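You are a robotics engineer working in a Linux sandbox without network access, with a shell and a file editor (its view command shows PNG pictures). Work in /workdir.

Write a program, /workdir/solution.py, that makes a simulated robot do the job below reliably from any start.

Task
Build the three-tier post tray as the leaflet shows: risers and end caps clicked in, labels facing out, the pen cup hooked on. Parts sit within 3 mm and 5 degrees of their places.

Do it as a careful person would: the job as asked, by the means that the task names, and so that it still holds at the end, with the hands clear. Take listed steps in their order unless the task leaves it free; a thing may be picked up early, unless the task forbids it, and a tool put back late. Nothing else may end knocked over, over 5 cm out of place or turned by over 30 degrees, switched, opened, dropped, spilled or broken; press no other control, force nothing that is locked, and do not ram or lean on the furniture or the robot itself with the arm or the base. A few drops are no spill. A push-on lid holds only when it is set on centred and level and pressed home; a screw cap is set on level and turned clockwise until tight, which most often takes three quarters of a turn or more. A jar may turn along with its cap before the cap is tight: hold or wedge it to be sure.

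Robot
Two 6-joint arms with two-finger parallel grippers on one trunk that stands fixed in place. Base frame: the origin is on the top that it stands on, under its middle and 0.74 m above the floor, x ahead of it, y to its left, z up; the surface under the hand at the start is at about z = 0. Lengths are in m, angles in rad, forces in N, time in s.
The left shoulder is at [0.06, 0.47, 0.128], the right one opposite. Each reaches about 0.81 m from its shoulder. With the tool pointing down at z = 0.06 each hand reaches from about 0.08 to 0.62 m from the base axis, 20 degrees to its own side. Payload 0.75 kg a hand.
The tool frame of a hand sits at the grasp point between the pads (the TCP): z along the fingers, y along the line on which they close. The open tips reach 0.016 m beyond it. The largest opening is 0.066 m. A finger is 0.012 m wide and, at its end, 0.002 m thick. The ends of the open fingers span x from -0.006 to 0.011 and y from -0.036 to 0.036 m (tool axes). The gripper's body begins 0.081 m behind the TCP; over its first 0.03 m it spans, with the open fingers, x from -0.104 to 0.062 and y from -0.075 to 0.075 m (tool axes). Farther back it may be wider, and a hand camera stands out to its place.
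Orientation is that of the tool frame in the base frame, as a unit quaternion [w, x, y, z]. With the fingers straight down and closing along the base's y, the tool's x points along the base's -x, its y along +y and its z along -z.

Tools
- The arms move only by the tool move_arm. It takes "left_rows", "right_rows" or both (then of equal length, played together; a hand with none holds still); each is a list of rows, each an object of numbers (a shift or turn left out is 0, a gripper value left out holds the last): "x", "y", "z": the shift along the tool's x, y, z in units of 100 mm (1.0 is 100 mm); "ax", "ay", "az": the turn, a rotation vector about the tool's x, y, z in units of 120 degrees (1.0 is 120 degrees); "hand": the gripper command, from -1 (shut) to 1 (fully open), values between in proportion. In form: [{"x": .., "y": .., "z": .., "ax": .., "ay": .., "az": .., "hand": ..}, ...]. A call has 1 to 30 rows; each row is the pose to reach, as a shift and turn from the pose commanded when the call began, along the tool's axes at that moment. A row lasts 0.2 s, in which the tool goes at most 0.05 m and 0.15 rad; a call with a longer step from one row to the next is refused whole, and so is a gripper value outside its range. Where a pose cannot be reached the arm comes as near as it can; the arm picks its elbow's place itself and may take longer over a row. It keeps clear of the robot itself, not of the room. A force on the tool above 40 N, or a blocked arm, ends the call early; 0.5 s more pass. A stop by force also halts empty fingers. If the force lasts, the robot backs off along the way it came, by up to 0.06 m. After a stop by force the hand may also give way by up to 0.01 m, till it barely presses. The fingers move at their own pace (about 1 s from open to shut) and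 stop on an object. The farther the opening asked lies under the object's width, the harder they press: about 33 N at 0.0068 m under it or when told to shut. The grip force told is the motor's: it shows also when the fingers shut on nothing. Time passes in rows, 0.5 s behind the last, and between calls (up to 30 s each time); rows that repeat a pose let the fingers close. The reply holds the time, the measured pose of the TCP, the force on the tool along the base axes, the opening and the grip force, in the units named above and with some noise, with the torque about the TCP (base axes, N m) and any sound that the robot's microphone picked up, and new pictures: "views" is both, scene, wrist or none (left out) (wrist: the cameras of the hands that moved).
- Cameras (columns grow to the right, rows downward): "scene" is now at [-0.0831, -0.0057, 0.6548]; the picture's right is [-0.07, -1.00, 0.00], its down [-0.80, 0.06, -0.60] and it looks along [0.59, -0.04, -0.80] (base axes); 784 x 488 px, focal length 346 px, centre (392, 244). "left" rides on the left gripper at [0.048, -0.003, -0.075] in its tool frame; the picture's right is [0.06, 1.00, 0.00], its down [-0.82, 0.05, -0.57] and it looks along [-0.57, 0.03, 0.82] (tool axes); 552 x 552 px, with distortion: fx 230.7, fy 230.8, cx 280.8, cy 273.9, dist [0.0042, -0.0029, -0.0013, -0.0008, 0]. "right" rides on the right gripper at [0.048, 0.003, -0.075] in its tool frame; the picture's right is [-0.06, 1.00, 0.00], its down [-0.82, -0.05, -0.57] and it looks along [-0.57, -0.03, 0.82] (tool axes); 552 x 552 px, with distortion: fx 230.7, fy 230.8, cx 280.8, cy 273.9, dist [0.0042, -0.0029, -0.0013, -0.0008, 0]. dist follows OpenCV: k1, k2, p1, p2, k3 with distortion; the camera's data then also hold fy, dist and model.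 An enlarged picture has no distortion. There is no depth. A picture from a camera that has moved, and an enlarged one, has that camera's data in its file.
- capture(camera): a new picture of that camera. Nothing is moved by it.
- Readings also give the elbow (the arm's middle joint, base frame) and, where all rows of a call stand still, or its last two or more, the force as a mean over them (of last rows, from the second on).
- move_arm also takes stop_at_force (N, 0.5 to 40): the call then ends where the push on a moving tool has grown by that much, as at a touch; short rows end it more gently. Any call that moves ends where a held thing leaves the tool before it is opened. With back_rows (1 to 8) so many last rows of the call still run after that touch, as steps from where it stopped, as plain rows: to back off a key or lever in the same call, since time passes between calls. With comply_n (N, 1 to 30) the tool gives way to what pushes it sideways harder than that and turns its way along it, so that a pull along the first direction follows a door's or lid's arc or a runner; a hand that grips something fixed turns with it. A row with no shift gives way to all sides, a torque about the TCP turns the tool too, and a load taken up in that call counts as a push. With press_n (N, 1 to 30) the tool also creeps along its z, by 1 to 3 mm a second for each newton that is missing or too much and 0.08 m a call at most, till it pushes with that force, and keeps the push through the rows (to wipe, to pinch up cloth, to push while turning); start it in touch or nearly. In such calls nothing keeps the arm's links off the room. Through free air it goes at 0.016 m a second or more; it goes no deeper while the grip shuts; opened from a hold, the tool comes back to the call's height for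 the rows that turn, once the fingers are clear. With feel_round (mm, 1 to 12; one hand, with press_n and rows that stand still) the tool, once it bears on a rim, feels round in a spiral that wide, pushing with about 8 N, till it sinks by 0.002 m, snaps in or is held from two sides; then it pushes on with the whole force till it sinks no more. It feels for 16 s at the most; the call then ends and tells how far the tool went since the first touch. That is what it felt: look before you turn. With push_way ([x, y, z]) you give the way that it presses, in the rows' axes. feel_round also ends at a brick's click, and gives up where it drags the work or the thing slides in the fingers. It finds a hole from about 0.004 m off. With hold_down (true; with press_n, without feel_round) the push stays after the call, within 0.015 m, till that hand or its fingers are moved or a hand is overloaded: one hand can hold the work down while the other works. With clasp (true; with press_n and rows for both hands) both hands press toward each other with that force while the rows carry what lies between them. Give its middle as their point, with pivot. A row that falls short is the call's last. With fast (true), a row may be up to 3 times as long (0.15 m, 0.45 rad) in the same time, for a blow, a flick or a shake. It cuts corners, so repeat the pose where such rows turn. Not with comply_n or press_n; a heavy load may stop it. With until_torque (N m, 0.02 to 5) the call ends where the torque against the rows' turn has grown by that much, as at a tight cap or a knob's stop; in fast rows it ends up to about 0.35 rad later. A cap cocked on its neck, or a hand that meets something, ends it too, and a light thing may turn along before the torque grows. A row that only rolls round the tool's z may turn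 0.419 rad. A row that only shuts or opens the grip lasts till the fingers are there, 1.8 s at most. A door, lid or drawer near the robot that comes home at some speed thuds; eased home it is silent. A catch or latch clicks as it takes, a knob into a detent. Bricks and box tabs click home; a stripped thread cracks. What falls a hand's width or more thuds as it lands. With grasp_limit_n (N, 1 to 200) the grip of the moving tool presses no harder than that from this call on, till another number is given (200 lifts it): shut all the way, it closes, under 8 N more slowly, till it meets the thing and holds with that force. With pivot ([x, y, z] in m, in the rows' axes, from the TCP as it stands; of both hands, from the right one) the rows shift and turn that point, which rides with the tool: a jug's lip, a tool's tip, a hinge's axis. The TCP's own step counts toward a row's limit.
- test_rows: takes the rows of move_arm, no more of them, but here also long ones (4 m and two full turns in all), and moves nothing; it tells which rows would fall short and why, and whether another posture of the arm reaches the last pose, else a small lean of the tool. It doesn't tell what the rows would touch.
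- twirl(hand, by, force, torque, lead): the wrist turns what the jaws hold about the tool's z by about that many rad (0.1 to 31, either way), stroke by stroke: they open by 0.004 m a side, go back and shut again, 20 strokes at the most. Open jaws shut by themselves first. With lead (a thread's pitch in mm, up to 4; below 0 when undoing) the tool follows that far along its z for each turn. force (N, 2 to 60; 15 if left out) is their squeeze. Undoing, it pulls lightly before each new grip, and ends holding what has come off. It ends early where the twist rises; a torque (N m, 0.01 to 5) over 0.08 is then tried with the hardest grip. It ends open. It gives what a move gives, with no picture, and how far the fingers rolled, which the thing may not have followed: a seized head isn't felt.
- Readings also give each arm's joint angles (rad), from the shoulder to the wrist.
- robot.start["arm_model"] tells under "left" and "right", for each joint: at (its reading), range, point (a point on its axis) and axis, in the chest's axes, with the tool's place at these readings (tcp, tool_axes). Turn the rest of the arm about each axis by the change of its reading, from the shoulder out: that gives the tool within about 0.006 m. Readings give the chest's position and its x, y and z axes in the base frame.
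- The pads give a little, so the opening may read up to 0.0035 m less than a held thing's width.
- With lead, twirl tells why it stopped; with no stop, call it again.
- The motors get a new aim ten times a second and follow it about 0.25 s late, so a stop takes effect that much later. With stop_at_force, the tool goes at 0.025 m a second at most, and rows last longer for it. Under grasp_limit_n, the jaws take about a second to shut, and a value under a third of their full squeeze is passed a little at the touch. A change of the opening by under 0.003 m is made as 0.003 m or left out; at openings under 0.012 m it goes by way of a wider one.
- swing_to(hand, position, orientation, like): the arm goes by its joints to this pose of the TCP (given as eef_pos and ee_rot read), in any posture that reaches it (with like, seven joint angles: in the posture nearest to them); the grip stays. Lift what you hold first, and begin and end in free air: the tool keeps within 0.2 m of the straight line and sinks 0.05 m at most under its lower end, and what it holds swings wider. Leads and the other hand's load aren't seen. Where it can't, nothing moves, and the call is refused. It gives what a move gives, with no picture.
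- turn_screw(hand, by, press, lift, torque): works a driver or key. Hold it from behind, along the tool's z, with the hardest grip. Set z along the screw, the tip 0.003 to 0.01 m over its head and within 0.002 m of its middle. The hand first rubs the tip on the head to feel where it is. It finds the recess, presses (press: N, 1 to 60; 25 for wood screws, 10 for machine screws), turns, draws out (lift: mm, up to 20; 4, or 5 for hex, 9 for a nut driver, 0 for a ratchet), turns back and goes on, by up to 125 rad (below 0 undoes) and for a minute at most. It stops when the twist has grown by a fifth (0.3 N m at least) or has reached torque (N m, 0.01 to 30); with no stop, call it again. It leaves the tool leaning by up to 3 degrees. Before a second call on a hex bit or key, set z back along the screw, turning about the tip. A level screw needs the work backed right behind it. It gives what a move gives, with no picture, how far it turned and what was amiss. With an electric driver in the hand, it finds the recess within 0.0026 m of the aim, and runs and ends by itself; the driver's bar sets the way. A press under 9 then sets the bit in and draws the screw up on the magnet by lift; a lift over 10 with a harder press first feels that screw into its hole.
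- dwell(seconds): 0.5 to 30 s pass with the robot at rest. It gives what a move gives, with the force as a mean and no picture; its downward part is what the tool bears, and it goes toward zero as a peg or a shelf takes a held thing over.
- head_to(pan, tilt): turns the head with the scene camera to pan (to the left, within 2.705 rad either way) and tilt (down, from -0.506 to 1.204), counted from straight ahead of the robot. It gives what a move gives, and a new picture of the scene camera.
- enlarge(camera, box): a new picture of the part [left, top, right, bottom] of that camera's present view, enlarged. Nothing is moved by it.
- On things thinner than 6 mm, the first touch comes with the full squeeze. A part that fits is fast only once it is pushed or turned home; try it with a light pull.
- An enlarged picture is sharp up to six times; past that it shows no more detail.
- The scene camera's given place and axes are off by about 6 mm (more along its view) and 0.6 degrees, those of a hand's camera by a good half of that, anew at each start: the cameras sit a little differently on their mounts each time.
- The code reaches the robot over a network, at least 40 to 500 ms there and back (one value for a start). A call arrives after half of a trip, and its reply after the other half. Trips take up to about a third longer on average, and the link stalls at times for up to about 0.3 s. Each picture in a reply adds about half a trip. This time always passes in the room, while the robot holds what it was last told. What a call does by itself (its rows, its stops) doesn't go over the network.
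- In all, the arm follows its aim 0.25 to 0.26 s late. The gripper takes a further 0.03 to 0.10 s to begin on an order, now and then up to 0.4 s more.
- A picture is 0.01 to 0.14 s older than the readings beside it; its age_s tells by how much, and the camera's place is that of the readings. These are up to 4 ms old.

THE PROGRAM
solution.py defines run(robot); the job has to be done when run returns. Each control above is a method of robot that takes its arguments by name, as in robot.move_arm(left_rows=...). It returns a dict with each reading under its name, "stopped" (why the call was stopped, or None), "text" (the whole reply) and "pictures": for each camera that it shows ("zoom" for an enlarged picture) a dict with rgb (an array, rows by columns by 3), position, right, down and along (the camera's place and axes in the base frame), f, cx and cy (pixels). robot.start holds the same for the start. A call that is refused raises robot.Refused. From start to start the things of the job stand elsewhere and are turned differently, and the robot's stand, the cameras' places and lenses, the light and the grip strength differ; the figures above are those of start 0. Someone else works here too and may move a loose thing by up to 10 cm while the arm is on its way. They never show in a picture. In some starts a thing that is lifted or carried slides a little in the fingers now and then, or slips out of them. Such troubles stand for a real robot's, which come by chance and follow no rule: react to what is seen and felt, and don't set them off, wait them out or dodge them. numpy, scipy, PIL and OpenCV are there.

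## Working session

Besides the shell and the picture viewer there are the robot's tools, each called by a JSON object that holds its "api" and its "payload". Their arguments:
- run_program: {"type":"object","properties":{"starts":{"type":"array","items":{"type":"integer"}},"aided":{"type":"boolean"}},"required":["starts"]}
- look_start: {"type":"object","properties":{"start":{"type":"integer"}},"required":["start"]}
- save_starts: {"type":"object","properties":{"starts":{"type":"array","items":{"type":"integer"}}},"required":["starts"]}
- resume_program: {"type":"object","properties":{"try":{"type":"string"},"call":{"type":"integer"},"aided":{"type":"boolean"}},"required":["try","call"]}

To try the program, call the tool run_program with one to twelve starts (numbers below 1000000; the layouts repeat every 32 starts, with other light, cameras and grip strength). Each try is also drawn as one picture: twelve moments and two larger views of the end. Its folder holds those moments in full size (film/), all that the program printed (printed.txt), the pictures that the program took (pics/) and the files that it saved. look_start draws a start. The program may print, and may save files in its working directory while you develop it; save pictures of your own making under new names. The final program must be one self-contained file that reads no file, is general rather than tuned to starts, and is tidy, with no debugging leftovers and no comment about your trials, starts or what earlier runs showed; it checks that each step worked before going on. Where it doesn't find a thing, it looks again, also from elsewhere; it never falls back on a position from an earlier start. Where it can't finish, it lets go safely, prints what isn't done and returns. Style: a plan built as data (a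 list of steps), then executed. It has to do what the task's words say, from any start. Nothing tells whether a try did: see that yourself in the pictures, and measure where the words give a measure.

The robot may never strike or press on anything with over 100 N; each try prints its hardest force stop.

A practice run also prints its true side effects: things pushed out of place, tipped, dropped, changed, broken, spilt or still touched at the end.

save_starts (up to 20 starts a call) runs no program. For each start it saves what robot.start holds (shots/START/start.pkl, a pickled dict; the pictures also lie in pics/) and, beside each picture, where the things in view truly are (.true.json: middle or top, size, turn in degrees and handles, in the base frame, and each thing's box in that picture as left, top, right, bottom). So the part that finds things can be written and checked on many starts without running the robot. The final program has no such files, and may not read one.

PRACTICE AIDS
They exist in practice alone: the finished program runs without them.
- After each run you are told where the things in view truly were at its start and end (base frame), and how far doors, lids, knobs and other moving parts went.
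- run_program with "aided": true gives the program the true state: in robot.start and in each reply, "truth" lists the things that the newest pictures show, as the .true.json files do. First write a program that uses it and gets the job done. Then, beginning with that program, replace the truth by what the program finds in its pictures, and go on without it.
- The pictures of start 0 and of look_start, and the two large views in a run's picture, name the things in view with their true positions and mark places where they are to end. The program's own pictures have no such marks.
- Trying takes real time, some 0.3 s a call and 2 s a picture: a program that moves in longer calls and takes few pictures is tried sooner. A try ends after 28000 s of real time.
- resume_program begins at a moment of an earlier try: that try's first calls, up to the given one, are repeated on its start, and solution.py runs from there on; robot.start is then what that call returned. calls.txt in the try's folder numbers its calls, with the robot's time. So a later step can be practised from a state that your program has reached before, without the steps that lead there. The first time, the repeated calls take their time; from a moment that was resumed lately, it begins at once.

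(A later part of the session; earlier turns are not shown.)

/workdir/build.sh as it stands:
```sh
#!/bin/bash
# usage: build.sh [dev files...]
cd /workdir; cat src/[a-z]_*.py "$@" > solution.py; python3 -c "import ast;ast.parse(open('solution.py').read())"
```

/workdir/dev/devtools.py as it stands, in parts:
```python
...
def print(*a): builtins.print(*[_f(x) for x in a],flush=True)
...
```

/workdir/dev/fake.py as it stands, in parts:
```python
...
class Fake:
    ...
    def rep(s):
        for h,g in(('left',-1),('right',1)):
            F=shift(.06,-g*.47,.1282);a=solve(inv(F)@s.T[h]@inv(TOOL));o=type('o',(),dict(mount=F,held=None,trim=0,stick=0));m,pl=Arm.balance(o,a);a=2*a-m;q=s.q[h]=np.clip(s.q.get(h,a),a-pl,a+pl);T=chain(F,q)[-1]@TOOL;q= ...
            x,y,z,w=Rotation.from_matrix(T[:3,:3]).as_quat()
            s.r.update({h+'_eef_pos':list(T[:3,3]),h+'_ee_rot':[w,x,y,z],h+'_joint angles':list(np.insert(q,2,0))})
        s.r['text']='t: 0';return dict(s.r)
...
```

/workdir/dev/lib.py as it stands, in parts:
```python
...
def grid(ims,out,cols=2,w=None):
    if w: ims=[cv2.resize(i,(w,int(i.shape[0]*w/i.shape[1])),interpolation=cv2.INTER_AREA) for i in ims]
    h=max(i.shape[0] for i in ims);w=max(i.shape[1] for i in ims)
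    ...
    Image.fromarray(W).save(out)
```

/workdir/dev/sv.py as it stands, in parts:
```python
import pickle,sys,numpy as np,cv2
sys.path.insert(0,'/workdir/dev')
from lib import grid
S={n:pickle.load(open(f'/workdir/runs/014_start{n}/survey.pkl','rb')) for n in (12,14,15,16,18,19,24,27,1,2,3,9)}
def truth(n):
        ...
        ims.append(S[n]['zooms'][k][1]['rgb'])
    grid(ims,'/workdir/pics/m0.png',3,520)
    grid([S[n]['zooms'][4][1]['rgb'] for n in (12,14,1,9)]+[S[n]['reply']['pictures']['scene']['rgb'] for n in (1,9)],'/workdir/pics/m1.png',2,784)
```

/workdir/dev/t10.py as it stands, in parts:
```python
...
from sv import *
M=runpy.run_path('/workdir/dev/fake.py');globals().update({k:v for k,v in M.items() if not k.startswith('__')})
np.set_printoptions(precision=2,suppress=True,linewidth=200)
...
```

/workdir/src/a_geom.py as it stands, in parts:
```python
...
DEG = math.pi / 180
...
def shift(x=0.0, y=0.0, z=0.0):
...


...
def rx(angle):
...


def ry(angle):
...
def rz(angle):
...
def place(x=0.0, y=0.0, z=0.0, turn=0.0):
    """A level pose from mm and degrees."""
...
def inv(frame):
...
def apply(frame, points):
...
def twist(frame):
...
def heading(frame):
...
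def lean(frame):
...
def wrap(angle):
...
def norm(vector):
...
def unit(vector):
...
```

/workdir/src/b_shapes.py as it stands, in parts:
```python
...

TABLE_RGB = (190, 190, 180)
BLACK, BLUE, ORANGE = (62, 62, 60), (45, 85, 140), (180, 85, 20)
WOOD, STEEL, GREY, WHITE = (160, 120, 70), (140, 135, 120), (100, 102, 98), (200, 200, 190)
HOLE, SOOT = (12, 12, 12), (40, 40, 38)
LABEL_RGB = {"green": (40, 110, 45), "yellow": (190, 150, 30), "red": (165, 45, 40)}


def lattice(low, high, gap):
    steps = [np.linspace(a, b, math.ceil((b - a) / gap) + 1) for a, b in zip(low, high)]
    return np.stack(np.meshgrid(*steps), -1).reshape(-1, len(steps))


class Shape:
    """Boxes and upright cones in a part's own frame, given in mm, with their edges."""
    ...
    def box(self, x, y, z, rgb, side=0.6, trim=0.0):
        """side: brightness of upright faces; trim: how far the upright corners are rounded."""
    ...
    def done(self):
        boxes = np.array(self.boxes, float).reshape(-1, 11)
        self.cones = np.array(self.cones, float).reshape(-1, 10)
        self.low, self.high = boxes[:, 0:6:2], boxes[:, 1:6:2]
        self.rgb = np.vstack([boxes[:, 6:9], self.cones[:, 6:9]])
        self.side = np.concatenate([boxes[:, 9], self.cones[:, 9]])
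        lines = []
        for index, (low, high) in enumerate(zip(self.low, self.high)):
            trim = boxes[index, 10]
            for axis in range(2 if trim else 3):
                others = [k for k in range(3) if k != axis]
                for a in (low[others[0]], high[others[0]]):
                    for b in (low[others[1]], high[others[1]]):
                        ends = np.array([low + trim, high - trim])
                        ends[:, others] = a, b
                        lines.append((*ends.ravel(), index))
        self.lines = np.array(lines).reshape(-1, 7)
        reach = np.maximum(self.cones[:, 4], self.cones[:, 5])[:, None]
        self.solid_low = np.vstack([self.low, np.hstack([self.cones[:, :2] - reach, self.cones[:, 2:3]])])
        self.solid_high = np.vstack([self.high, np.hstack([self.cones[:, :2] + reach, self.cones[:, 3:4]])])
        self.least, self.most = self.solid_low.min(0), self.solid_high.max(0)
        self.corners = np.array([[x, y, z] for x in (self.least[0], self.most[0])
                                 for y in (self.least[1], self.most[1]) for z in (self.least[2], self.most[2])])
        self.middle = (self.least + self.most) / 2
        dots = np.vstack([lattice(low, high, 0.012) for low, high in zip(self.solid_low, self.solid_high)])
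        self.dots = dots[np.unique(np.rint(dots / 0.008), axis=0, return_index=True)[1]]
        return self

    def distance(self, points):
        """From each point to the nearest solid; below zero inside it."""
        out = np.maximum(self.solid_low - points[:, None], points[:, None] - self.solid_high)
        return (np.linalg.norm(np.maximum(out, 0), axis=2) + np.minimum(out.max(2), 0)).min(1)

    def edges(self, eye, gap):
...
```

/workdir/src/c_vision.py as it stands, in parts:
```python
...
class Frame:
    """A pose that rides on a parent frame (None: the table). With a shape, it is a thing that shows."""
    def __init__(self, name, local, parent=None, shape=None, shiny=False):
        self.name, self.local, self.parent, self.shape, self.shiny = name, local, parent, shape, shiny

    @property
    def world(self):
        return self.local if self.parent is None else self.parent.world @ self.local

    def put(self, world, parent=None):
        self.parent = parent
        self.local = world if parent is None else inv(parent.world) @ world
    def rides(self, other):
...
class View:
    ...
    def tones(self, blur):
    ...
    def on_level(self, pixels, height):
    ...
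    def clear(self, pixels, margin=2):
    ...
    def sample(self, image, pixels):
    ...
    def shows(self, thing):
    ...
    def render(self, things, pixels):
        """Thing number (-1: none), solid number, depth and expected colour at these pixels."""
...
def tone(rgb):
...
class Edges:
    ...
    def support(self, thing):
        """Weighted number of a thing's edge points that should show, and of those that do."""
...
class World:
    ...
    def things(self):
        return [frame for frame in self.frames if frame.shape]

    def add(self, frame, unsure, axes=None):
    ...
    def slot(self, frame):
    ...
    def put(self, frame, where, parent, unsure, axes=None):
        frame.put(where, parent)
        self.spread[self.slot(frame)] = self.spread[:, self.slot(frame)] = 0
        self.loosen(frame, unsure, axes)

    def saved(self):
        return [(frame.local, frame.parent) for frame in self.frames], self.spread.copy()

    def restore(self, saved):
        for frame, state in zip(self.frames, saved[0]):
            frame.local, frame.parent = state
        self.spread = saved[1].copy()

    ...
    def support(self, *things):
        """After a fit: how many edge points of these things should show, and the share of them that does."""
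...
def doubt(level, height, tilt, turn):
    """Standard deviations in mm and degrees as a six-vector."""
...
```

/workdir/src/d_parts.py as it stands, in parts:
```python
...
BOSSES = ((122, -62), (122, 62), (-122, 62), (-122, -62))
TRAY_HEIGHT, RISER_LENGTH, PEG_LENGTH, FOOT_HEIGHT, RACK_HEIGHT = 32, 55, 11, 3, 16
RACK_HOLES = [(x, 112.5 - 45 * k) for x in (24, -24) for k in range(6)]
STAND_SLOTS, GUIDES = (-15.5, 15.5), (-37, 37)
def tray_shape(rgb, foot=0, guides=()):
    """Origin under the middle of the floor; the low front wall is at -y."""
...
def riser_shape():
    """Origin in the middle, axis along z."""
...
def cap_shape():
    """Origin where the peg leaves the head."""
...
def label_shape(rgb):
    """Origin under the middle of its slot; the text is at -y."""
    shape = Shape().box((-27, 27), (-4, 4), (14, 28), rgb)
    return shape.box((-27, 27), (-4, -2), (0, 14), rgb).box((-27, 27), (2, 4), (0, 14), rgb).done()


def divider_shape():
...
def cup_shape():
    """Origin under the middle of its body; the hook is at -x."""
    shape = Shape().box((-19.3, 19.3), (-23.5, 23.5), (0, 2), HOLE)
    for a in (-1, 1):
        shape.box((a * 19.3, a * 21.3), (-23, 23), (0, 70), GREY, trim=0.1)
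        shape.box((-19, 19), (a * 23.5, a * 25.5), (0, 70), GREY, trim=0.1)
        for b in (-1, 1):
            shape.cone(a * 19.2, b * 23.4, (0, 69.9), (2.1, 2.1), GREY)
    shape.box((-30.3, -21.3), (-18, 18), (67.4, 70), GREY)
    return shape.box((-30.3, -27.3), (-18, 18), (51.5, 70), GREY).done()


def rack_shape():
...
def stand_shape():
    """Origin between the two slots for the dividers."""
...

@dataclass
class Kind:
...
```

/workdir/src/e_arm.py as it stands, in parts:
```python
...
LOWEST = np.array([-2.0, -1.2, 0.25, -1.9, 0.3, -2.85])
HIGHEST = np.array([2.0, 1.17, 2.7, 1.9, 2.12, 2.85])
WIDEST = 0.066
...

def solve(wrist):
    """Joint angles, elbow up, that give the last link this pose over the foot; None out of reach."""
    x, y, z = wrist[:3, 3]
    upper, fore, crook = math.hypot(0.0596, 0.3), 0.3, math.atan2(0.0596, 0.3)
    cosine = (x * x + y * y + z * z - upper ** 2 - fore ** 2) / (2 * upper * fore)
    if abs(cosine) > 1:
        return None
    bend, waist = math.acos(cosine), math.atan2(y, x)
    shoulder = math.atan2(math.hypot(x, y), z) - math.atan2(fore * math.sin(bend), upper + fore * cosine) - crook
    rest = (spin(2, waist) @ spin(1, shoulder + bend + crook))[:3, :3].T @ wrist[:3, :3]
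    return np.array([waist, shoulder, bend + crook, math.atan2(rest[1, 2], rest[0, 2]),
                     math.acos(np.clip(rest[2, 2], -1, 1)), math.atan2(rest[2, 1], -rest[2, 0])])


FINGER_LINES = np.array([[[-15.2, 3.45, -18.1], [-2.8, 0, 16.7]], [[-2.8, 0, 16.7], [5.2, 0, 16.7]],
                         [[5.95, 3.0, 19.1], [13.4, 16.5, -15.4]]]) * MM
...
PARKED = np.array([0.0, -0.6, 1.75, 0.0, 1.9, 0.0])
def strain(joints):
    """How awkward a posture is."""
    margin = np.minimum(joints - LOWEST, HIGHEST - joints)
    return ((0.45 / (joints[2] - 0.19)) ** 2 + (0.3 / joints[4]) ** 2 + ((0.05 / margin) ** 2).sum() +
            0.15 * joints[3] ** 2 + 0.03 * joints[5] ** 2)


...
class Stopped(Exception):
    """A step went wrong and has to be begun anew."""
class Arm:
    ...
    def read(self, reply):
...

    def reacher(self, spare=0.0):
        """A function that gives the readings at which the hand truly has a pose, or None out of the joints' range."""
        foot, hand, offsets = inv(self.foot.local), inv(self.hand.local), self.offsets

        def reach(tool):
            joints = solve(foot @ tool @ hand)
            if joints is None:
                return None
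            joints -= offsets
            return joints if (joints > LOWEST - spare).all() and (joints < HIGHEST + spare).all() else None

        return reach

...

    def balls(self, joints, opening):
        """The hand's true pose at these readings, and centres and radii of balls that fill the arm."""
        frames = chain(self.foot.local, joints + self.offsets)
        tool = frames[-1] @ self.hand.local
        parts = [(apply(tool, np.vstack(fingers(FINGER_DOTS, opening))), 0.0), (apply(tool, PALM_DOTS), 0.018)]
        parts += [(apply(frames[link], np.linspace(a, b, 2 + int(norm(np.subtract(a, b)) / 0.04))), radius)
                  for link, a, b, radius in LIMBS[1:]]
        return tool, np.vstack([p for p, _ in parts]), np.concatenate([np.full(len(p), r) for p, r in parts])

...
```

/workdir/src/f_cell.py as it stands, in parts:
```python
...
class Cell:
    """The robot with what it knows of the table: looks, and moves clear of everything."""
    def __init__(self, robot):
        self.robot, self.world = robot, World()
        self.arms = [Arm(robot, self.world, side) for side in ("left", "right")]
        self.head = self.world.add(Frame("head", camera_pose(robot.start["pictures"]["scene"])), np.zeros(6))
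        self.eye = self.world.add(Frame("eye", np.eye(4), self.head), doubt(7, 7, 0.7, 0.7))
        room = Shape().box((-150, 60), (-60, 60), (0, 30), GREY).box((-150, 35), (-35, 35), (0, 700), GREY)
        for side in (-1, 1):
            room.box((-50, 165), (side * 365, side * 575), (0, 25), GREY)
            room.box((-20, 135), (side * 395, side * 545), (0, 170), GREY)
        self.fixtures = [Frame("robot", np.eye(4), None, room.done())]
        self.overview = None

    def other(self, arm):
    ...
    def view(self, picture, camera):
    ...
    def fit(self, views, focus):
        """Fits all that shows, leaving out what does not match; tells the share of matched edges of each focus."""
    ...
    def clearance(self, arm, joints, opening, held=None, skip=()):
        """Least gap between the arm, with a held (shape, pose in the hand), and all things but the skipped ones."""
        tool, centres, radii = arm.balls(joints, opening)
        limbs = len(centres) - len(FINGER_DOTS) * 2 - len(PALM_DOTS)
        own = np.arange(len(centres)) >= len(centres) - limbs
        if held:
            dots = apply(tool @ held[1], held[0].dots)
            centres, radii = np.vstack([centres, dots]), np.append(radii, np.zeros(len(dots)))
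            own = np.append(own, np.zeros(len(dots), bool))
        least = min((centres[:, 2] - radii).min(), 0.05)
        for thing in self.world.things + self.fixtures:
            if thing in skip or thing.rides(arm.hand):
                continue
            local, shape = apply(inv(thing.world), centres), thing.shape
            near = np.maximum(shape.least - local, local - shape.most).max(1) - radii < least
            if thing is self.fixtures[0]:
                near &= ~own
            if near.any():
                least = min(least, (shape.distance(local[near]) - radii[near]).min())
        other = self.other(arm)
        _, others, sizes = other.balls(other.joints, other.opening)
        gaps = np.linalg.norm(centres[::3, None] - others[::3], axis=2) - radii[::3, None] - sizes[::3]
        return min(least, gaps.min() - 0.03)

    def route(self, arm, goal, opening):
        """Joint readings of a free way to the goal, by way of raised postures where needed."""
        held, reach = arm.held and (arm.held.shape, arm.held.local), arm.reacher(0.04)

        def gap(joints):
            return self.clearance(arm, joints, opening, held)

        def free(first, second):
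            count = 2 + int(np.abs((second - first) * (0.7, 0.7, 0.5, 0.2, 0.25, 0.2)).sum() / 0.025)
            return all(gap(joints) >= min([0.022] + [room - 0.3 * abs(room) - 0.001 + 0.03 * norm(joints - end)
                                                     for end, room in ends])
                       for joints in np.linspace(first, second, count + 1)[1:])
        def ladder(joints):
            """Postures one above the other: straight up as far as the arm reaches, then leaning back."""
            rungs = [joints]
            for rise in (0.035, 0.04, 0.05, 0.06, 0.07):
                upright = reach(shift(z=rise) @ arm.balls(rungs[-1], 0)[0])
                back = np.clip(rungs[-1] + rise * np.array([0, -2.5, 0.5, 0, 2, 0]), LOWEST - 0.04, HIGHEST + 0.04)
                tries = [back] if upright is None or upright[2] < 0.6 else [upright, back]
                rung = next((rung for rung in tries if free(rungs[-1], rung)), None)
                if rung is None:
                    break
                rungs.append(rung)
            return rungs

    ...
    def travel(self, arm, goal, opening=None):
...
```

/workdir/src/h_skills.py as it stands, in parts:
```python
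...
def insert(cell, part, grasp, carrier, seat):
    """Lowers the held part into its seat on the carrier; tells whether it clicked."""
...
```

```bash
cd /workdir && python3 - <<'E'
import re
def sub(f,a,b,n=1):
    s=open(f).read();assert s.count(a)>=1,(f,a);open(f,'w').write(s.replace(a,b) if n==0 else s.replace(a,b,n))
f='src/b_shapes.py'
sub(f,'''TABLE_RGB = (190, 190, 180)
BLACK, BLUE, ORANGE = (62, 62, 60), (45, 85, 140), (180, 85, 20)
WOOD, STEEL, GREY, WHITE = (160, 120, 70), (140, 135, 120), (100, 102, 98), (200, 200, 190)
HOLE, SOOT = (12, 12, 12), (40, 40, 38)
LABEL_RGB = {"green": (40, 110, 45), "yellow": (190, 150, 30), "red": (165, 45, 40)}
''','''TABLE_RGB = (190, 190, 180)
BLACK, BLUE, ORANGE = (64, 64, 63), (45, 80, 135), (182, 90, 22)
GREEN, YELLOW, RED = (55, 130, 62), (190, 152, 35), (172, 56, 48)
WOOD, STEEL, GREY, WHITE = (156, 123, 80), (140, 135, 120), (100, 102, 98), (200, 200, 190)
HOLE, SOOT = (12, 12, 12), (40, 40, 38)
''')
sub(f,'''        reach = np.maximum(self.cones[:, 4], self.cones[:, 5])[:, None]
        self.solid_low = np.vstack([self.low, np.hstack([self.cones[:, :2] - reach, self.cones[:, 2:3]])])
        self.solid_high = np.vstack([self.high, np.hstack([self.cones[:, :2] + reach, self.cones[:, 3:4]])])
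        self.least, self.most = self.solid_low.min(0), self.solid_high.max(0)
        self.corners = np.array([[x, y, z] for x in (self.least[0], self.most[0])
                                 for y in (self.least[1], self.most[1]) for z in (self.least[2], self.most[2])])
        self.middle = (self.least + self.most) / 2
        dots = np.vstack([lattice(low, high, 0.012) for low, high in zip(self.solid_low, self.solid_high)])
        self.dots = dots[np.unique(np.rint(dots / 0.008), axis=0, return_index=True)[1]]
        return self

    def distance(self, points):
        """From each point to the nearest solid; below zero inside it."""
        out = np.maximum(self.solid_low - points[:, None], points[:, None] - self.solid_high)
        return (np.linalg.norm(np.maximum(out, 0), axis=2) + np.minimum(out.max(2), 0)).min(1)
''','''        self.hulls = [lattice(low, high, 9) for low, high in zip(self.low, self.high)]
        dots = [lattice(low, high, 0.012) for low, high in zip(self.low, self.high)]
        for x, y, z0, z1, r0, r1 in self.cones[:, :6]:
            rings = [RING * radius + (x, y, z) for z, radius in np.linspace((z0, r0), (z1, r1), 2 + int((z1 - z0) / 0.012))]
            self.hulls.append(np.vstack([rings[0], rings[-1]]))
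            dots += [ring[::2] for ring in rings]
        self.hull, dots = np.vstack(self.hulls), np.vstack(dots)
        self.dots = dots[np.unique(np.rint(dots / 0.006), axis=0, return_index=True)[1]]
        self.least, self.most = self.hull.min(0), self.hull.max(0)
        self.corners, self.middle = lattice(self.least, self.most, 9), (self.least + self.most) / 2
        self.radius = norm(self.most - self.middle)
        return self

    def distance(self, points):
        """From each point to the nearest solid; below zero inside it."""
        points, cones = points[:, None], self.cones
        outs = [np.maximum(self.low - points, points - self.high),
                np.stack([np.linalg.norm(points[..., :2] - cones[:, :2], axis=2) - cones[:, 4:6].max(1),
                          np.maximum(cones[:, 2] - points[..., 2], points[..., 2] - cones[:, 3])], -1)]
        return np.hstack([np.linalg.norm(np.maximum(out, 0), axis=2) + np.minimum(out.max(2), 0) for out in outs]).min(1)
''')
sub(f,'''

def lattice(low''','''RING = np.array([rz(k * 30 * DEG)[:3, 0] for k in range(12)])


def lattice(low''')
f='src/e_arm.py'
sub(f,open(f).read()[open(f).read().index('def solve(wrist)'):open(f).read().index('FINGER_LINES =')],'''def solve(wrists):
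    """Joint angles, elbow up, that give the last link these poses over the foot; not a number out of reach."""
    x, y, z = np.moveaxis(wrists[..., :3, 3], -1, 0)
    upper, fore, crook = math.hypot(0.0596, 0.3), 0.3, math.atan2(0.0596, 0.3)
    cosine = (x * x + y * y + z * z - upper ** 2 - fore ** 2) / (2 * upper * fore)
    bend, waist = np.arccos(np.where(np.abs(cosine) <= 1, cosine, np.nan)), np.arctan2(y, x)
    shoulder = np.arctan2(np.hypot(x, y), z) - np.arctan2(fore * np.sin(bend), upper + fore * cosine) - crook
    pitch = shoulder + bend + crook
    a, b, c, d = np.cos(waist), np.sin(waist), np.cos(pitch), np.sin(pitch)
    back = np.stack([a * c, b * c, -d, -b, a, 0 * a, a * d, b * d, c], -1).reshape(np.shape(x) + (3, 3))
    rest = back @ wrists[..., :3, :3]
    return np.stack([waist, shoulder, bend + crook, np.arctan2(rest[..., 1, 2], rest[..., 0, 2]),
                     np.arccos(np.clip(rest[..., 2, 2], -1, 1)), np.arctan2(rest[..., 2, 1], -rest[..., 2, 0])], -1)


''')
sub(f,'''    return ((0.45 / (joints[2] - 0.19)) ** 2 + (0.3 / joints[4]) ** 2 + ((0.05 / margin) ** 2).sum() +
            0.15 * joints[3] ** 2 + 0.03 * joints[5] ** 2)''','''    return ((0.45 / (joints[..., 2] - 0.19)) ** 2 + (0.3 / joints[..., 4]) ** 2 + ((0.05 / margin) ** 2).sum(-1) +
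            0.15 * joints[..., 3] ** 2 + 0.03 * joints[..., 5] ** 2)''')
s=open(f).read()
sub(f,s[s.index('    def reacher('):s.index('    def balls(')],'''    def solve(self, tools, spare=0.0):
        """The readings at which the hand truly has these poses; not a number out of the joints' range."""
        joints = solve(inv(self.foot.local) @ tools @ inv(self.hand.local)) - self.offsets
        return np.where(((joints > LOWEST - spare) & (joints < HIGHEST + spare)).all(-1, keepdims=True), joints, np.nan)

    def reach(self, tool):
        joints = self.solve(tool, 0.04)
        if np.isnan(joints).any():
            raise Stopped(f"the {self.side} arm cannot reach that far")
        return joints

''')
f='src/c_vision.py'
sub(f,'''        self.name, self.local, self.parent, self.shape, self.shiny = name, local, parent, shape, shiny

''','''        self.name, self.local, self.parent, self.shape, self.shiny = name, local, parent, shape, shiny
        self.lost = False

    @property
    def known(self):
        return not self.lost and (self.parent is None or self.parent.known)

''')
sub(f,"return [frame for frame in self.frames if frame.shape]","return [frame for frame in self.frames if frame.shape and frame.known]")
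sub(f,'''        frame.put(where, parent)
        self.spread''','''        frame.put(where, parent)
        frame.lost = False
        self.spread''')
sub(f,'''        return [(frame.local, frame.parent) for frame in self.frames], self.spread.copy()''','''        return [(frame.local, frame.parent, frame.lost) for frame in self.frames], self.spread.copy()''')
sub(f,"frame.local, frame.parent = state","frame.local, frame.parent, frame.lost = state")
E
sed -n 1,12p src/b_shapes.py
```

```text
# ---------------------------------------------------------------- shapes

TABLE_RGB = (190, 190, 180)
BLACK, BLUE, ORANGE = (64, 64, 63), (45, 80, 135), (182, 90, 22)
GREEN, YELLOW, RED = (55, 130, 62), (190, 152, 35), (172, 56, 48)
WOOD, STEEL, GREY, WHITE = (156, 123, 80), (140, 135, 120), (100, 102, 98), (200, 200, 190)
HOLE, SOOT = (12, 12, 12), (40, 40, 38)
RING = np.array([rz(k * 30 * DEG)[:3, 0] for k in range(12)])


def lattice(low, high, gap):
```

```bash
cd /workdir && python3 - <<'E'
def sub(f,a,b,n=1):
    s=open(f).read();assert s.count(a)>=1,(f,a);open(f,'w').write(s.replace(a,b) if n==0 else s.replace(a,b,n))
f='src/d_parts.py'
s=open(f).read()
sub(f,'''    shape = Shape().box((-27, 27), (-4, 4), (14, 28), rgb)
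''','''    shape = Shape().box((-27, 27), (-4, 4), (14, 28), rgb).box((-26.7, 26.7), (-2, 2), (0.3, 14), np.array(rgb) * 0.25)
''')
s=open(f).read()
open(f,'w').write(s[:s.index('@dataclass')]+'''def plan_shape():
    """The view from above on the leaflet. Origin in the middle of the board's lower edge; the print is at -x."""
    return Shape().box((-0.2, 0), (-142, -48), (13, 81), ORANGE).done()


def board_shape():
    return Shape().box((0.1, 20), (-213, 213), (0, 306), WHITE).done()


@dataclass(eq=False)
class Kind:
    """How a kind of thing lies, is held and is fitted. Lengths in mm.

    rests: its turns at rest on a level top, the usual one first. turns: motions that map it on itself.
    holds: grasp point, heading of the closing line less 90 degrees, width, and how much worse the hold is;
    from 1 on, a hold serves only to move the part. tilt: the hand's best slant.
    keys: points that have to meet their seat, within slack (x, y). entry: the way from first touch to home.
    push: force (N) through the grip at home.
    """

    rests: tuple = (rz(0),)
    turns: tuple = (rz(0),)
    holds: tuple = ()
    tilt: float = 0.0
    keys: tuple = ()
    slack: tuple = (0.9, 0.9)
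    entry: float = PEG_LENGTH
    push: float = 0.0


SPINS = tuple(rz(k * 15 * DEG) for k in range(24))
QUARTER, OVER = math.pi / 2, rx(math.pi)
FIXED, LEAFLET = Kind(), Kind(rests=(ry(0.515),))
TRAY = Kind(holds=(((0, -78.5, 17), 0, 3, 0), ((0, 78.5, 23), 0, 3, 0), ((-111.5, 0, 23), 90, 3, 0.4),
                   ((111.5, 0, 23), 90, 3, 0.4)), keys=tuple((x, y, 0) for x, y in BOSSES), slack=(1.3, 1.3), push=5)
RISER = Kind(rests=(rx(QUARTER),), turns=SPINS + tuple(turn @ OVER for turn in SPINS), holds=(((0, 0, 16), 0, 16, 0),),
             tilt=0.5, keys=((0, 0, -RISER_LENGTH / 2 - PEG_LENGTH),), push=17)
CAP = Kind(rests=(rx(QUARTER), OVER), turns=SPINS, holds=(((0, 0, 6), 0, 20, 0), ((0, 0, -8), 0, 7.8, 1.5)), tilt=0.4,
           keys=((0, 0, -PEG_LENGTH),), push=17)
LABEL = Kind(rests=(rz(0), rx(QUARTER), rx(-QUARTER), OVER), holds=(((0, 0, 21), 0, 8, 0), ((0, 0, 14), 90, 54, 1)),
             tilt=0.2, keys=((-27, 0, 0), (27, 0, 0)), slack=(1.5, 0.7), entry=14, push=6)
DIVIDER = Kind(rests=(ry(QUARTER),), turns=(rz(0), rz(math.pi)), holds=(((0, 0, 35), 90, 3, 0),),
               keys=((0, -76, 0), (0, 76, 0)), slack=(1.2, 0.8), entry=29, push=5)
CUP = Kind(rests=(rz(0), rx(QUARTER), rx(-QUARTER), ry(QUARTER), ry(-QUARTER + 0.13), OVER),
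           holds=(((0, 0, 58), 0, 51, 0), ((20.3, 0, 62), 90, 2, 0.3), ((0, -24.5, 62), 0, 2, 0.4),
                  ((0, 24.5, 62), 0, 2, 0.4), ((0, 0, 32), 0, 51, 1), ((0, 0, 28), 90, 42.6, 1)),
           keys=((-29, -18, 51.5), (-29, 18, 51.5)), slack=(0.9, 1.5), entry=16)


class Part(Frame):
    """A thing on the table, with its main colour and the range of brightness in which that shows."""

    def __init__(self, name, kind, shape, rgb, light=(0.45, 1.35)):
        super().__init__(name, np.eye(4), None, shape, kind is RISER)
        self.kind, self.rgb, self.light = kind, rgb, light
        self.lost, self.read, self.fitted, self.backdrop = True, kind is not LABEL, False, None

    def resting(self, turn, middle, level=0.0):
        """Its pose with this turn on a level, its middle over the given point."""
        x, y, _ = middle - apply(turn, self.shape.middle)
        return shift(x, y, level - apply(turn, self.shape.hull)[:, 2].min()) @ turn

    @property
    def middle(self):
        return apply(self.world, self.shape.middle)


def kit():
    """All things of the job by name, in the order in which they are looked for."""
    parts = [Part("blue tray", TRAY, tray_shape(BLUE), BLUE), Part("orange tray", TRAY, tray_shape(ORANGE, 0, GUIDES), ORANGE),
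             Part("black tray", TRAY, tray_shape(BLACK, FOOT_HEIGHT), BLACK, (0.15, 1.35)),
             Part("leaflet", LEAFLET, plan_shape(), ORANGE, (0.4, 1.1)),
             Part("rack", FIXED, rack_shape(), WOOD), Part("stand", FIXED, stand_shape(), WOOD)]
    for number, (x, y) in enumerate(RACK_HOLES):
        if number < 8:
            part = Part(f"riser {number + 1}", RISER, riser_shape(), STEEL, (0.4, 1.5))
        else:
            part = Part(f"end cap {number - 7}", CAP, cap_shape(), SOOT, (0.25, 2.0))
        part.local, part.parent, part.lost = place(x, y, RACK_HEIGHT + RISER_LENGTH / 2 * (number < 8)), parts[4], False
        parts.append(part)
    for number, x in enumerate(STAND_SLOTS):
        part = Part(f"divider {number + 1}", DIVIDER, divider_shape(), WHITE, (0.4, 1.3))
        part.local, part.parent, part.lost = place(x, 0, 5), parts[5], False
        parts.append(part)
    parts.append(Part("pen cup", CUP, cup_shape(), GREY, (0.3, 1.15)))
    parts += [Part(name + " label", LABEL, label_shape(rgb), rgb)
              for name, rgb in (("green", GREEN), ("yellow", YELLOW), ("red", RED))]
    return {part.name: part for part in parts}
''')
f='src/f_cell.py'
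sub(f,'''        self.fixtures = [Frame("robot", np.eye(4), None, room.done())]
        self.overview = None
''','''        self.parts = kit()
        for part in self.parts.values():
            self.world.add(part, doubt(0.5, 0.3, 0.8, 0.5))
        self.board = Frame("leaflet's board", np.eye(4), self.parts["leaflet"], board_shape())
        wall = Shape().box((190, 300), (-1100, 1100), (0, 900), WHITE).done()
        self.fixtures = [Frame("robot", np.eye(4), None, room.done()), self.board,
                         Frame("wall", inv(LEAFLET.rests[0]), self.board, wall)]
        self.overview, self.gains = None, {}
''')
sub(f,"            if thing in skip or thing.rides(arm.hand):","            if thing in skip or thing.rides(arm.hand) or not thing.known:")
sub(f,'''        held, reach = arm.held and (arm.held.shape, arm.held.local), arm.reacher(0.04)
''','''        held = arm.held and (arm.held.shape, arm.held.local)
''')
sub(f,"upright = reach(shift(z=rise) @ arm.balls(rungs[-1], 0)[0])","upright = arm.solve(shift(z=rise) @ arm.balls(rungs[-1], 0)[0], 0.04)")
sub(f,"tries = [back] if upright is None or upright[2] < 0.6 else [upright, back]","tries = [upright, back] if upright[2] > 0.6 else [back]")
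E
cat > src/g_find.py <<'E'

# ---------------------------------------------------------------- finding things

HUES = (BLUE, ORANGE, GREEN, YELLOW, RED, WOOD)
WORK_AREA = np.array([(-0.02, -0.62), (0.72, 0.62)])


def colour_gap(tones, rgb, dim, bright):
    """How far tones are from a colour in any light between dim and bright."""
    target = tone(np.asarray(rgb, float))
    least, most = (np.linalg.norm(tone(np.multiply(rgb, k)), axis=-1) / np.linalg.norm(target, axis=-1) for k in (dim, bright))
    light = np.clip((tones * target).sum(-1) / (target * target).sum(-1), least, most)
    return np.linalg.norm(tones - light[..., None] * target, axis=-1)


class Sketch:
    """A window of a view on a coarse grid: its colours in white light, and what the known things show there."""

    def __init__(self, cell, view, step, window=None):
        low, high = np.clip(window, 0, view.size - 1) if window else ((0, 0), view.size - 1)
        self.view, self.step, self.corner = view, step, np.array(low, float)
        self.pixels = np.stack(np.meshgrid(*(np.arange(a, b + 0.01, step) for a, b in zip(low, high))), -1)
        self.things, size = cell.world.things + [cell.board][:cell.board.known], self.pixels.shape[:2]
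        which, _, depth, colour = view.render(self.things, self.pixels.reshape(-1, 2))
        self.which, self.expected = which.reshape(size), colour.reshape(size + (3,))
        eye, rays = view.camera.world[:3, 3], view.rays(self.pixels)
        self.points = eye + rays * np.minimum(depth.reshape(size), eye[2] / np.maximum(-rays[..., 2], 0.01))[..., None]
        self.open = view.clear(self.pixels, 0) & ~self.showing(cell.board) & ~self.showing(cell.parts["leaflet"])
        self.open &= ((self.points[..., :2] > WORK_AREA[0]) & (self.points[..., :2] < WORK_AREA[1])).all(-1)
        rgb = view.sample(view.tones(0.3 + 0.25 * step), self.pixels)
        bare = rgb[self.open & (self.which < 0)]
        if view.camera not in cell.gains and len(bare):
            cell.gains[view.camera] = TABLE_RGB / np.median(bare[bare.sum(1) > 0.8 * np.median(bare.sum(1))], axis=0)
        self.tones = tone(rgb * cell.gains.get(view.camera, 1))

    def showing(self, thing):
        return np.isin(self.which, [number for number, other in enumerate(self.things) if other.rides(thing)])

    def likeness(self, part, change=None):
        """From -1 to 1, how much each point shows the part and not what would be there without it."""
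        rivals = [colour_gap(self.tones, rgb, 0.45, 1.35) for rgb in HUES if rgb != part.rgb]
        rivals.append(colour_gap(self.tones, GREY, 0.1, 2.4) if part.rgb in HUES else np.full(self.open.shape, 2.5))
        behind = colour_gap(self.tones, self.expected, 0.62, 1.35)
        if change is not None:
            changed = change(self.points)
            behind = np.where(np.isnan(changed), behind, changed - 0.8)
        score = np.clip(np.min([*rivals, behind], axis=0) - colour_gap(self.tones, part.rgb, *part.light), -1, 1)
        return cv2.morphologyEx((score * self.open).astype(np.float32), cv2.MORPH_CLOSE, np.ones((2, 2), np.uint8))

    def outline(self, shape, where):
        """The mask of a shape at a pose, and the grid point of the mask's corner."""
        hulls = [(self.view.pixels(apply(where, hull))[0] - self.corner) / self.step for hull in shape.hulls]
        low, high = np.floor(np.vstack(hulls).min(0)), np.ceil(np.vstack(hulls).max(0))
        mask = np.zeros(np.minimum(high - low + 1, 400).astype(int)[::-1], np.uint8)
        for hull in hulls:
            cv2.fillConvexPoly(mask, cv2.convexHull(np.rint((hull - low) * 16).astype(np.int32)), 1, cv2.LINE_8, 4)
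        return mask.astype(np.float32), low


def changes(cell, part, view):
    """A function that tells how much the overview has changed at some points since it last showed the part."""
    before = part.backdrop
    if before is None or view.camera is not cell.eye:
        return None
    now = cell.overview
    gap = np.linalg.norm(tone(now.tones(0.8)) - tone(before.view.tones(0.8)), axis=2)
    old = cv2.resize(before.showing(part).astype(np.uint8), tuple(now.size), interpolation=cv2.INTER_NEAREST)
    gap[(cv2.dilate(old, np.ones((9, 9), np.uint8)) | before.view.covered) > 0] = np.nan
    return lambda points: now.sample(gap, now.pixels(points)[0])


def spots(cell, part, view, count=4):
    """The points in a view that look most like the part."""
    sketch = Sketch(cell, view, 2)
    away = np.median(view.pixels(sketch.points)[1])
    size = math.sqrt(np.prod(np.sort(part.shape.most - part.shape.least)[1:])) * view.f / away / sketch.step
    score = cv2.GaussianBlur(np.maximum(sketch.likeness(part, changes(cell, part, view)), 0), (0, 0), max(0.3 * size, 1))
    peaks = np.nonzero((score == ndimage.maximum_filter(score, 3 + int(size))) & (score > max(0.35 * score.max(), 0.06)))
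    return sketch.points[peaks][np.argsort(-score[peaks])[:count]]


def guesses(cell, part, view, spot):
    """Poses near a spot in which the part's outline covers its colour best, each with how well it does."""
    pixel, away = view.pixels(spot)
    radius = part.shape.radius * view.f / away
    reach = radius * 1.6 + 0.012 * view.f / away
    sketch = Sketch(cell, view, max(1, round(radius / 32)), (pixel - reach, pixel + reach))
    score = sketch.likeness(part, changes(cell, part, view))
    near = (score > 0.3) & (np.linalg.norm(sketch.pixels - pixel, axis=2) < radius)
    if near.sum() < 20:
        return []
    level = np.percentile(sketch.points[near][:, 2], 30) if part.shape.radius < 0.09 else 0.0
    score, found = np.pad(score, 24), []
    for rest in part.kind.rests:
        ring = []
        for yaw in np.arange(0, 360, 6 if part.shape.radius > 0.06 else 10) * DEG:
            height = apply(part.resting(rz(yaw) @ rest, spot, level), part.shape.middle)[2]
            mask, corner = sketch.outline(part.shape, part.resting(rz(yaw) @ rest, view.on_level(pixel, height), level))
            if (np.array(mask.shape) <= score.shape).all():
                _, best, _, at = cv2.minMaxLoc(cv2.matchTemplate(score, mask, cv2.TM_CCORR))
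                middle = view.on_level(pixel + (at - corner - 24) * sketch.step, height)
                ring.append((best / max(near.sum(), mask.sum()), part.resting(rz(yaw) @ rest, middle, level)))
        found += [each for k, each in enumerate(ring) if each[0] >= max(ring[k - 1][0], ring[(k + 1) % len(ring)][0])]
    return sorted(found, key=lambda each: -each[0])


def try_pose(cell, part, view, where):
    """Fits the part from a guessed pose; tells how many of its edge points should show, and the share that does."""
    world, big = cell.world, part.shape.radius > 0.09
    unsure = doubt(40, 0.3, 0.15, 6) if big else doubt(25, 2, 3, 10)
    world.put(part, where, None, unsure)
    family = [thing for thing in world.things if thing.rides(part)]
    away = view.pixels(part.middle)[1]
    world.fit([view], family, np.clip(part.shape.radius * view.f / away / 45, 2, 6))
    return world.support(*family)


def ink(view, label):
    """Whether the label's face that is turned to the camera bears text, and which face that is; None if edge on."""
    way = unit(apply(inv(label.world), view.camera.world[:3, 3]) - label.shape.middle)
    side = np.sign(way[1])
    pixels, away = view.pixels(apply(label.world, lattice((-0.012, side * 0.004, 0.007), (0.012, side * 0.004, 0.021), 0.0006)))
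    if abs(way[1]) * 0.028 * view.f / away.mean() < 11 or abs(way[1]) < 0.11 or view.clear(pixels).mean() < 0.9:
        return None, side
    grey = view.sample(view.tones(0.5), pixels).sum(1) + 20
    dark, bright = np.percentile(grey, (12, 88))
    print('   ink',round(abs(way[1]),2),round(bright/dark,2))
    return bright > 1.3 * dark, side


def read_label(cell, label, view):
    """Turns the label's frame so that the text is at -y, if the view shows that."""
    text, side = ink(view, label)
    if text is not None:
        label.read = True
        if text == (side > 0):
            cell.world.turn(label, rz(math.pi))


def search(cell, part, view):
    """Looks for a lost part in a view and in enlargements of it; tells whether it is found."""
    world, best = cell.world, None
    for spot in spots(cell, part, view):
        close = cell.enlarge(view, spot + lattice(*np.outer((-1, 1), (1, 1, 0.3)) * part.shape.radius, 9), 6)
        poses = guesses(cell, part, close, spot)
        saved = world.saved()
        for cover, where in poses[:8]:
            if cover > max(0.2, 0.7 * poses[0][0]):
                due, share = try_pose(cell, part, close, where)
                merit = cover + share * (1 + 0.15 * math.log(max(due, 1) / 50))
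                print('   guess',part.name,twist(where)[:3]*1e3,round(heading(where)/DEG),round(lean(where)/DEG),'cover %.2f due %d share %.2f merit %.2f'%(cover,due,share,merit))
                if share > 0.25 and due > 10 and (not best or merit > best[0]):
                    best = merit, world.saved(), close
                world.restore(saved)
        if best and best[0] > 1.25:
            break
    if not best or best[0] < 0.7:
        return False
    world.restore(best[1])
    cell.fit([best[2]], [part])
    part.fitted, part.read = False, part.kind is not LABEL
    if not part.read:
        read_label(cell, part, best[2])
    return True
E
python3 - <<'E'
def sub(f,a,b,n=1):
    s=open(f).read();assert s.count(a)>=1,(f,a);open(f,'w').write(s.replace(a,b) if n==0 else s.replace(a,b,n))
sub('/workdir/src/c_vision.py','''    def saved(self):''','''    def turn(self, frame, motion):
        """Turns a frame about its own origin, keeping its doubt."""
        at, back = self.slot(frame), np.kron(np.eye(2), motion[:3, :3].T)
        frame.local = frame.local @ motion
        self.spread[at] = back @ self.spread[at]
        self.spread[:, at] = self.spread[:, at] @ back.T

    def saved(self):''')
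E
mv src/g_grasp.py src/h_grasp.py; mv src/h_skills.py src/i_skills.py
cat > dev/t11.py <<'E'
"""finder on the stored surveys"""
import sys,runpy,time
sys.path.insert(0,'/workdir/dev')
from sv import *
M=runpy.run_path('/workdir/dev/fake.py');globals().update({k:v for k,v in M.items() if not k.startswith('__')})
G=M['search'].__globals__
from lib import overlay as _o
np.set_printoptions(precision=1,suppress=True,linewidth=200)
class Replay(Fake):
    def __init__(s,n): super().__init__(n);s.start=S[n]['start'];s.S=S[n]
    def capture(s,camera):
        r=s.rep();r['pictures']={camera:s.S['reply']['pictures']['scene'] if camera=='scene' else s.S['hands'][camera]};return r
    def enlarge(s,camera,box):
        def iou(b):
            w=min(b[2],box[2])-max(b[0],box[0]);h=min(b[3],box[3])-max(b[1],box[1]);i=max(w,0)*max(h,0)
            return i/((b[2]-b[0])*(b[3]-b[1])+(box[2]-box[0])*(box[3]-box[1])-i)
        b,z=max(s.S['zooms'],key=lambda x:iou(x[0]))
        if iou(b)<.25:
            p=dict(s.S['reply']['pictures']['scene']);k=784/(box[2]-box[0])
            p.update(rgb=cv2.resize(p['rgb'][box[1]:box[3],box[0]:box[2]],(784,488),interpolation=cv2.INTER_CUBIC),f=p['f']*k,cx=(p['cx']-box[0])*k,cy=(p['cy']-box[1])*k);z=p
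        return dict(text='',pictures={'zoom':z})
V='-v' in sys.argv
if not V: G['print']=lambda *a:None
NAMES={'black bottom tray':'black tray','blue middle tray':'blue tray','orange top tray':'orange tray','grey pen cup':'pen cup'}
for n in [int(a) for a in sys.argv[1:] if a!='-v'] or S:
    c=Cell(Replay(n))
    for a in c.arms: c.travel(a,PARKED,WIDEST)
    v=c.capture();t0=time.time()
    for p in c.parts.values():
        if p.lost:
            if not search(c,p,v): print(n,p.name,'NOT FOUND')
    c.fit([v],[])
    out=[]
    for t in truth(n):
        p=c.parts.get(NAMES.get(t['name'],t['name']))
        if p and not p.lost:
            out.append('%s %s %d%s%s'%(p.name[:3],(p.middle-t['centre'])*1e3,wrap(heading(p.world)-t['yaw']*DEG)/DEG,' lean %d/%d'%(lean(p.world)/DEG,t['tilt']) if max(t['tilt'],lean(p.world)/DEG)>4 else '','' if p.read else ' unread'))
    print(n,'%.0fs'%(time.time()-t0),'; '.join(out),[(k,c.parts[k].world[:2,3]*1e3,round(heading(c.parts[k].world)/DEG)) for k in('leaflet','rack','stand')])
E
./build.sh && python3 dev/t11.py -v 14
```

```text
   guess blue tray [419.3 258.4   0. ] 90 0 cover 0.82 due 526 share 0.34 merit 1.29
   guess blue tray [413.5 252.8   0. ] -90 0 cover 0.78 due 527 share 0.53 merit 1.50
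   guess orange tray [ 491.6 -384.9    0. ] 72 0 cover 0.60 due 536 share 0.58 merit 1.38
   guess orange tray [ 491.6 -389.9    0. ] -102 0 cover 0.53 due 535 share 0.30 merit 0.94
   guess black tray [289.1 -45.2   3. ] 90 0 cover 0.90 due 517 share 0.52 merit 1.60
   guess black tray [283.6 -45.    3. ] -90 0 cover 0.85 due 518 share 0.77 merit 1.89
   guess leaflet [623.6  20.1 -11.3] -160 30 cover 0.21 due 162 share 0.01 merit 0.22
   guess leaflet [ 349.3 -477.    -4.9] 80 30 cover 0.29 due 26 share 0.09 merit 0.38
14 leaflet NOT FOUND
   guess rack [264.9 257.9   0. ] 0 0 cover 0.61 due 587 share 0.71 merit 1.58
   guess rack [264.9 257.9   0. ] 180 0 cover 0.61 due 570 share 0.46 merit 1.23
   guess stand [ 275.1 -349.1    0. ] 0 0 cover 0.40 due 604 share 0.80 merit 1.50
   guess stand [ 241.3 -353.5    0. ] 180 0 cover 0.39 due 668 share 0.47 merit 1.04
   guess pen cup [ 16.4 -30.9  23.4] -80 83 cover 0.79 due 192 share 0.11 merit 0.92
   guess pen cup [11.5 34.9 23.4] 90 83 cover 0.78 due 191 share 0.13 merit 0.93
   guess pen cup [ 5.1 36.9 21.3] -80 90 cover 0.75 due 210 share 0.14 merit 0.91
   guess pen cup [  3.8 -30.7  21.3] 80 90 cover 0.75 due 187 share 0.07 merit 0.82
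   guess pen cup [ 17.2 -32.1  21.3] 100 90 cover 0.74 due 192 share 0.13 merit 0.90
   guess pen cup [16.  38.3 21.3] -100 90 cover 0.74 due 186 share 0.05 merit 0.80
   guess pen cup [ 14.4 -35.4  25.5] 0 90 cover 0.70 due 195 share 0.10 merit 0.82
   guess pen cup [  8.  -35.4  25.5] 180 90 cover 0.70 due 156 share 0.07 merit 0.78
   guess pen cup [ 542.1 -172.6   21.3] 160 90 cover 0.93 due 193 share 0.20 merit 1.17
   guess pen cup [ 470.3 -146.8   23.4] 160 83 cover 0.89 due 259 share 0.15 merit 1.08
   guess pen cup [ 494.8 -157.3    0. ] -20 0 cover 0.89 due 179 share 0.41 merit 1.37
   guess pen cup [ 494.2 -156.5   70. ] 160 180 cover 0.87 due 245 share 0.43 merit 1.41
   guess pen cup [ 542.6 -173.1   23.4] -20 83 cover 0.87 due 168 share 0.22 merit 1.13
   guess pen cup [ 473.1 -151.3   25.5] -110 90 cover 0.87 due 283 share 0.18 merit 1.10
   guess pen cup [ 471.8 -152.7   25.5] 80 90 cover 0.87 due 268 share 0.12 merit 1.02
   guess pen cup [ 476.4 -148.7   21.3] -20 90 cover 0.87 due 245 share 0.23 merit 1.15
14 green label NOT FOUND
   guess yellow label [ 176.1 -361.4    0. ] 30 0 cover 0.67 due 114 share 0.12 merit 0.80
   guess yellow label [ 176.1 -361.4    0. ] -150 0 cover 0.67 due 114 share 0.12 merit 0.80
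   guess yellow label [ 177.  -360.8   28. ] 30 180 cover 0.67 due 182 share 0.05 merit 0.72
   guess yellow label [ 177.  -360.8   28. ] -150 180 cover 0.67 due 182 share 0.05 merit 0.72
   guess yellow label [ 189.2 -377.8    4. ] -140 90 cover 0.55 due 119 share 0.55 merit 1.17
   guess yellow label [ 189.2 -377.8    4. ] 40 90 cover 0.55 due 119 share 0.55 merit 1.17
   guess yellow label [ 171.2 -356.4    4. ] 40 90 cover 0.55 due 162 share 0.40 merit 1.02
   guess yellow label [ 171.2 -356.4    4. ] -140 90 cover 0.55 due 162 share 0.40 merit 1.02
   ink 0.82 3.03
14 red label NOT FOUND
14 5s bla [ 5.3  0.6 -0.5] 0; blu [ 4.9  2.  -0.4] 0; ora [6.1 0.2 0.3] 0; yel [3.5 1.9 4.1] 0 lean 89/90; pen [3.9 1.7 2.2] 0 lean 179/0 [('leaflet', array([0., 0.]), 0), ('rack', array([263.3, 261.4]), 0), ('stand', array([ 279.1, -349.8]), 0)]
```

```bash
cd /workdir && python3 - <<'E'
def sub(f,a,b,n=1):
    s=open(f).read();assert s.count(a)>=1,(f,a);open(f,'w').write(s.replace(a,b) if n==0 else s.replace(a,b,n))
sub('src/d_parts.py',"level - apply(turn, self.shape.hull)[:, 2].min())","level - min(apply(turn, self.shape.hull)[:, 2].min(), 0))")
sub('src/d_parts.py',"(-23.5, 23.5), (0, 2), HOLE)","(-23.5, 23.5), (1, 2), HOLE).box((-19.3, 19.3), (-23.5, 23.5), (0, 1), GREY)")
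sub('src/g_find.py',"(-0.02, -0.62)","(0.045, -0.62)")
E
./build.sh; cat > dev/t12.py <<'E'
import sys
sys.argv=[sys.argv[0]]+sys.argv[1:];src=open('/workdir/dev/t11.py').read();exec(src[:src.index('for n in [int')])
n=int(sys.argv[1]);c=Cell(Replay(n))
for a in c.arms: c.travel(a,PARKED,WIDEST)
v=c.capture();ims=[v.rgb]
for p in c.parts.values():
    if p.lost:
        if p.name in sys.argv[2:]:
            s=Sketch(c,v,2);L=s.likeness(p);ims.append(cv2.resize(np.dstack([((L+1)*127).astype('u1')]*3),(784,488),interpolation=0));print(p.name,spots(c,p,v)*1e3)
        search(c,p,v)
grid(ims,'/workdir/pics/m0.png',2)
E
python3 dev/t12.py 14 leaflet "green label" "red label" "pen cup" "stand"
```

```text
leaflet [[ 589.5  103.7    0. ]
 [ 504.1 -498.5    7.1]]
stand [[ 250.9 -289.7    0. ]]
pen cup [[ 523.5 -169.2    0. ]
 [ 569.1  307.5    0. ]]
green label [[ 176.7 -192.4    0. ]]
red label [[ 191.4 -318.7    0. ]]
```

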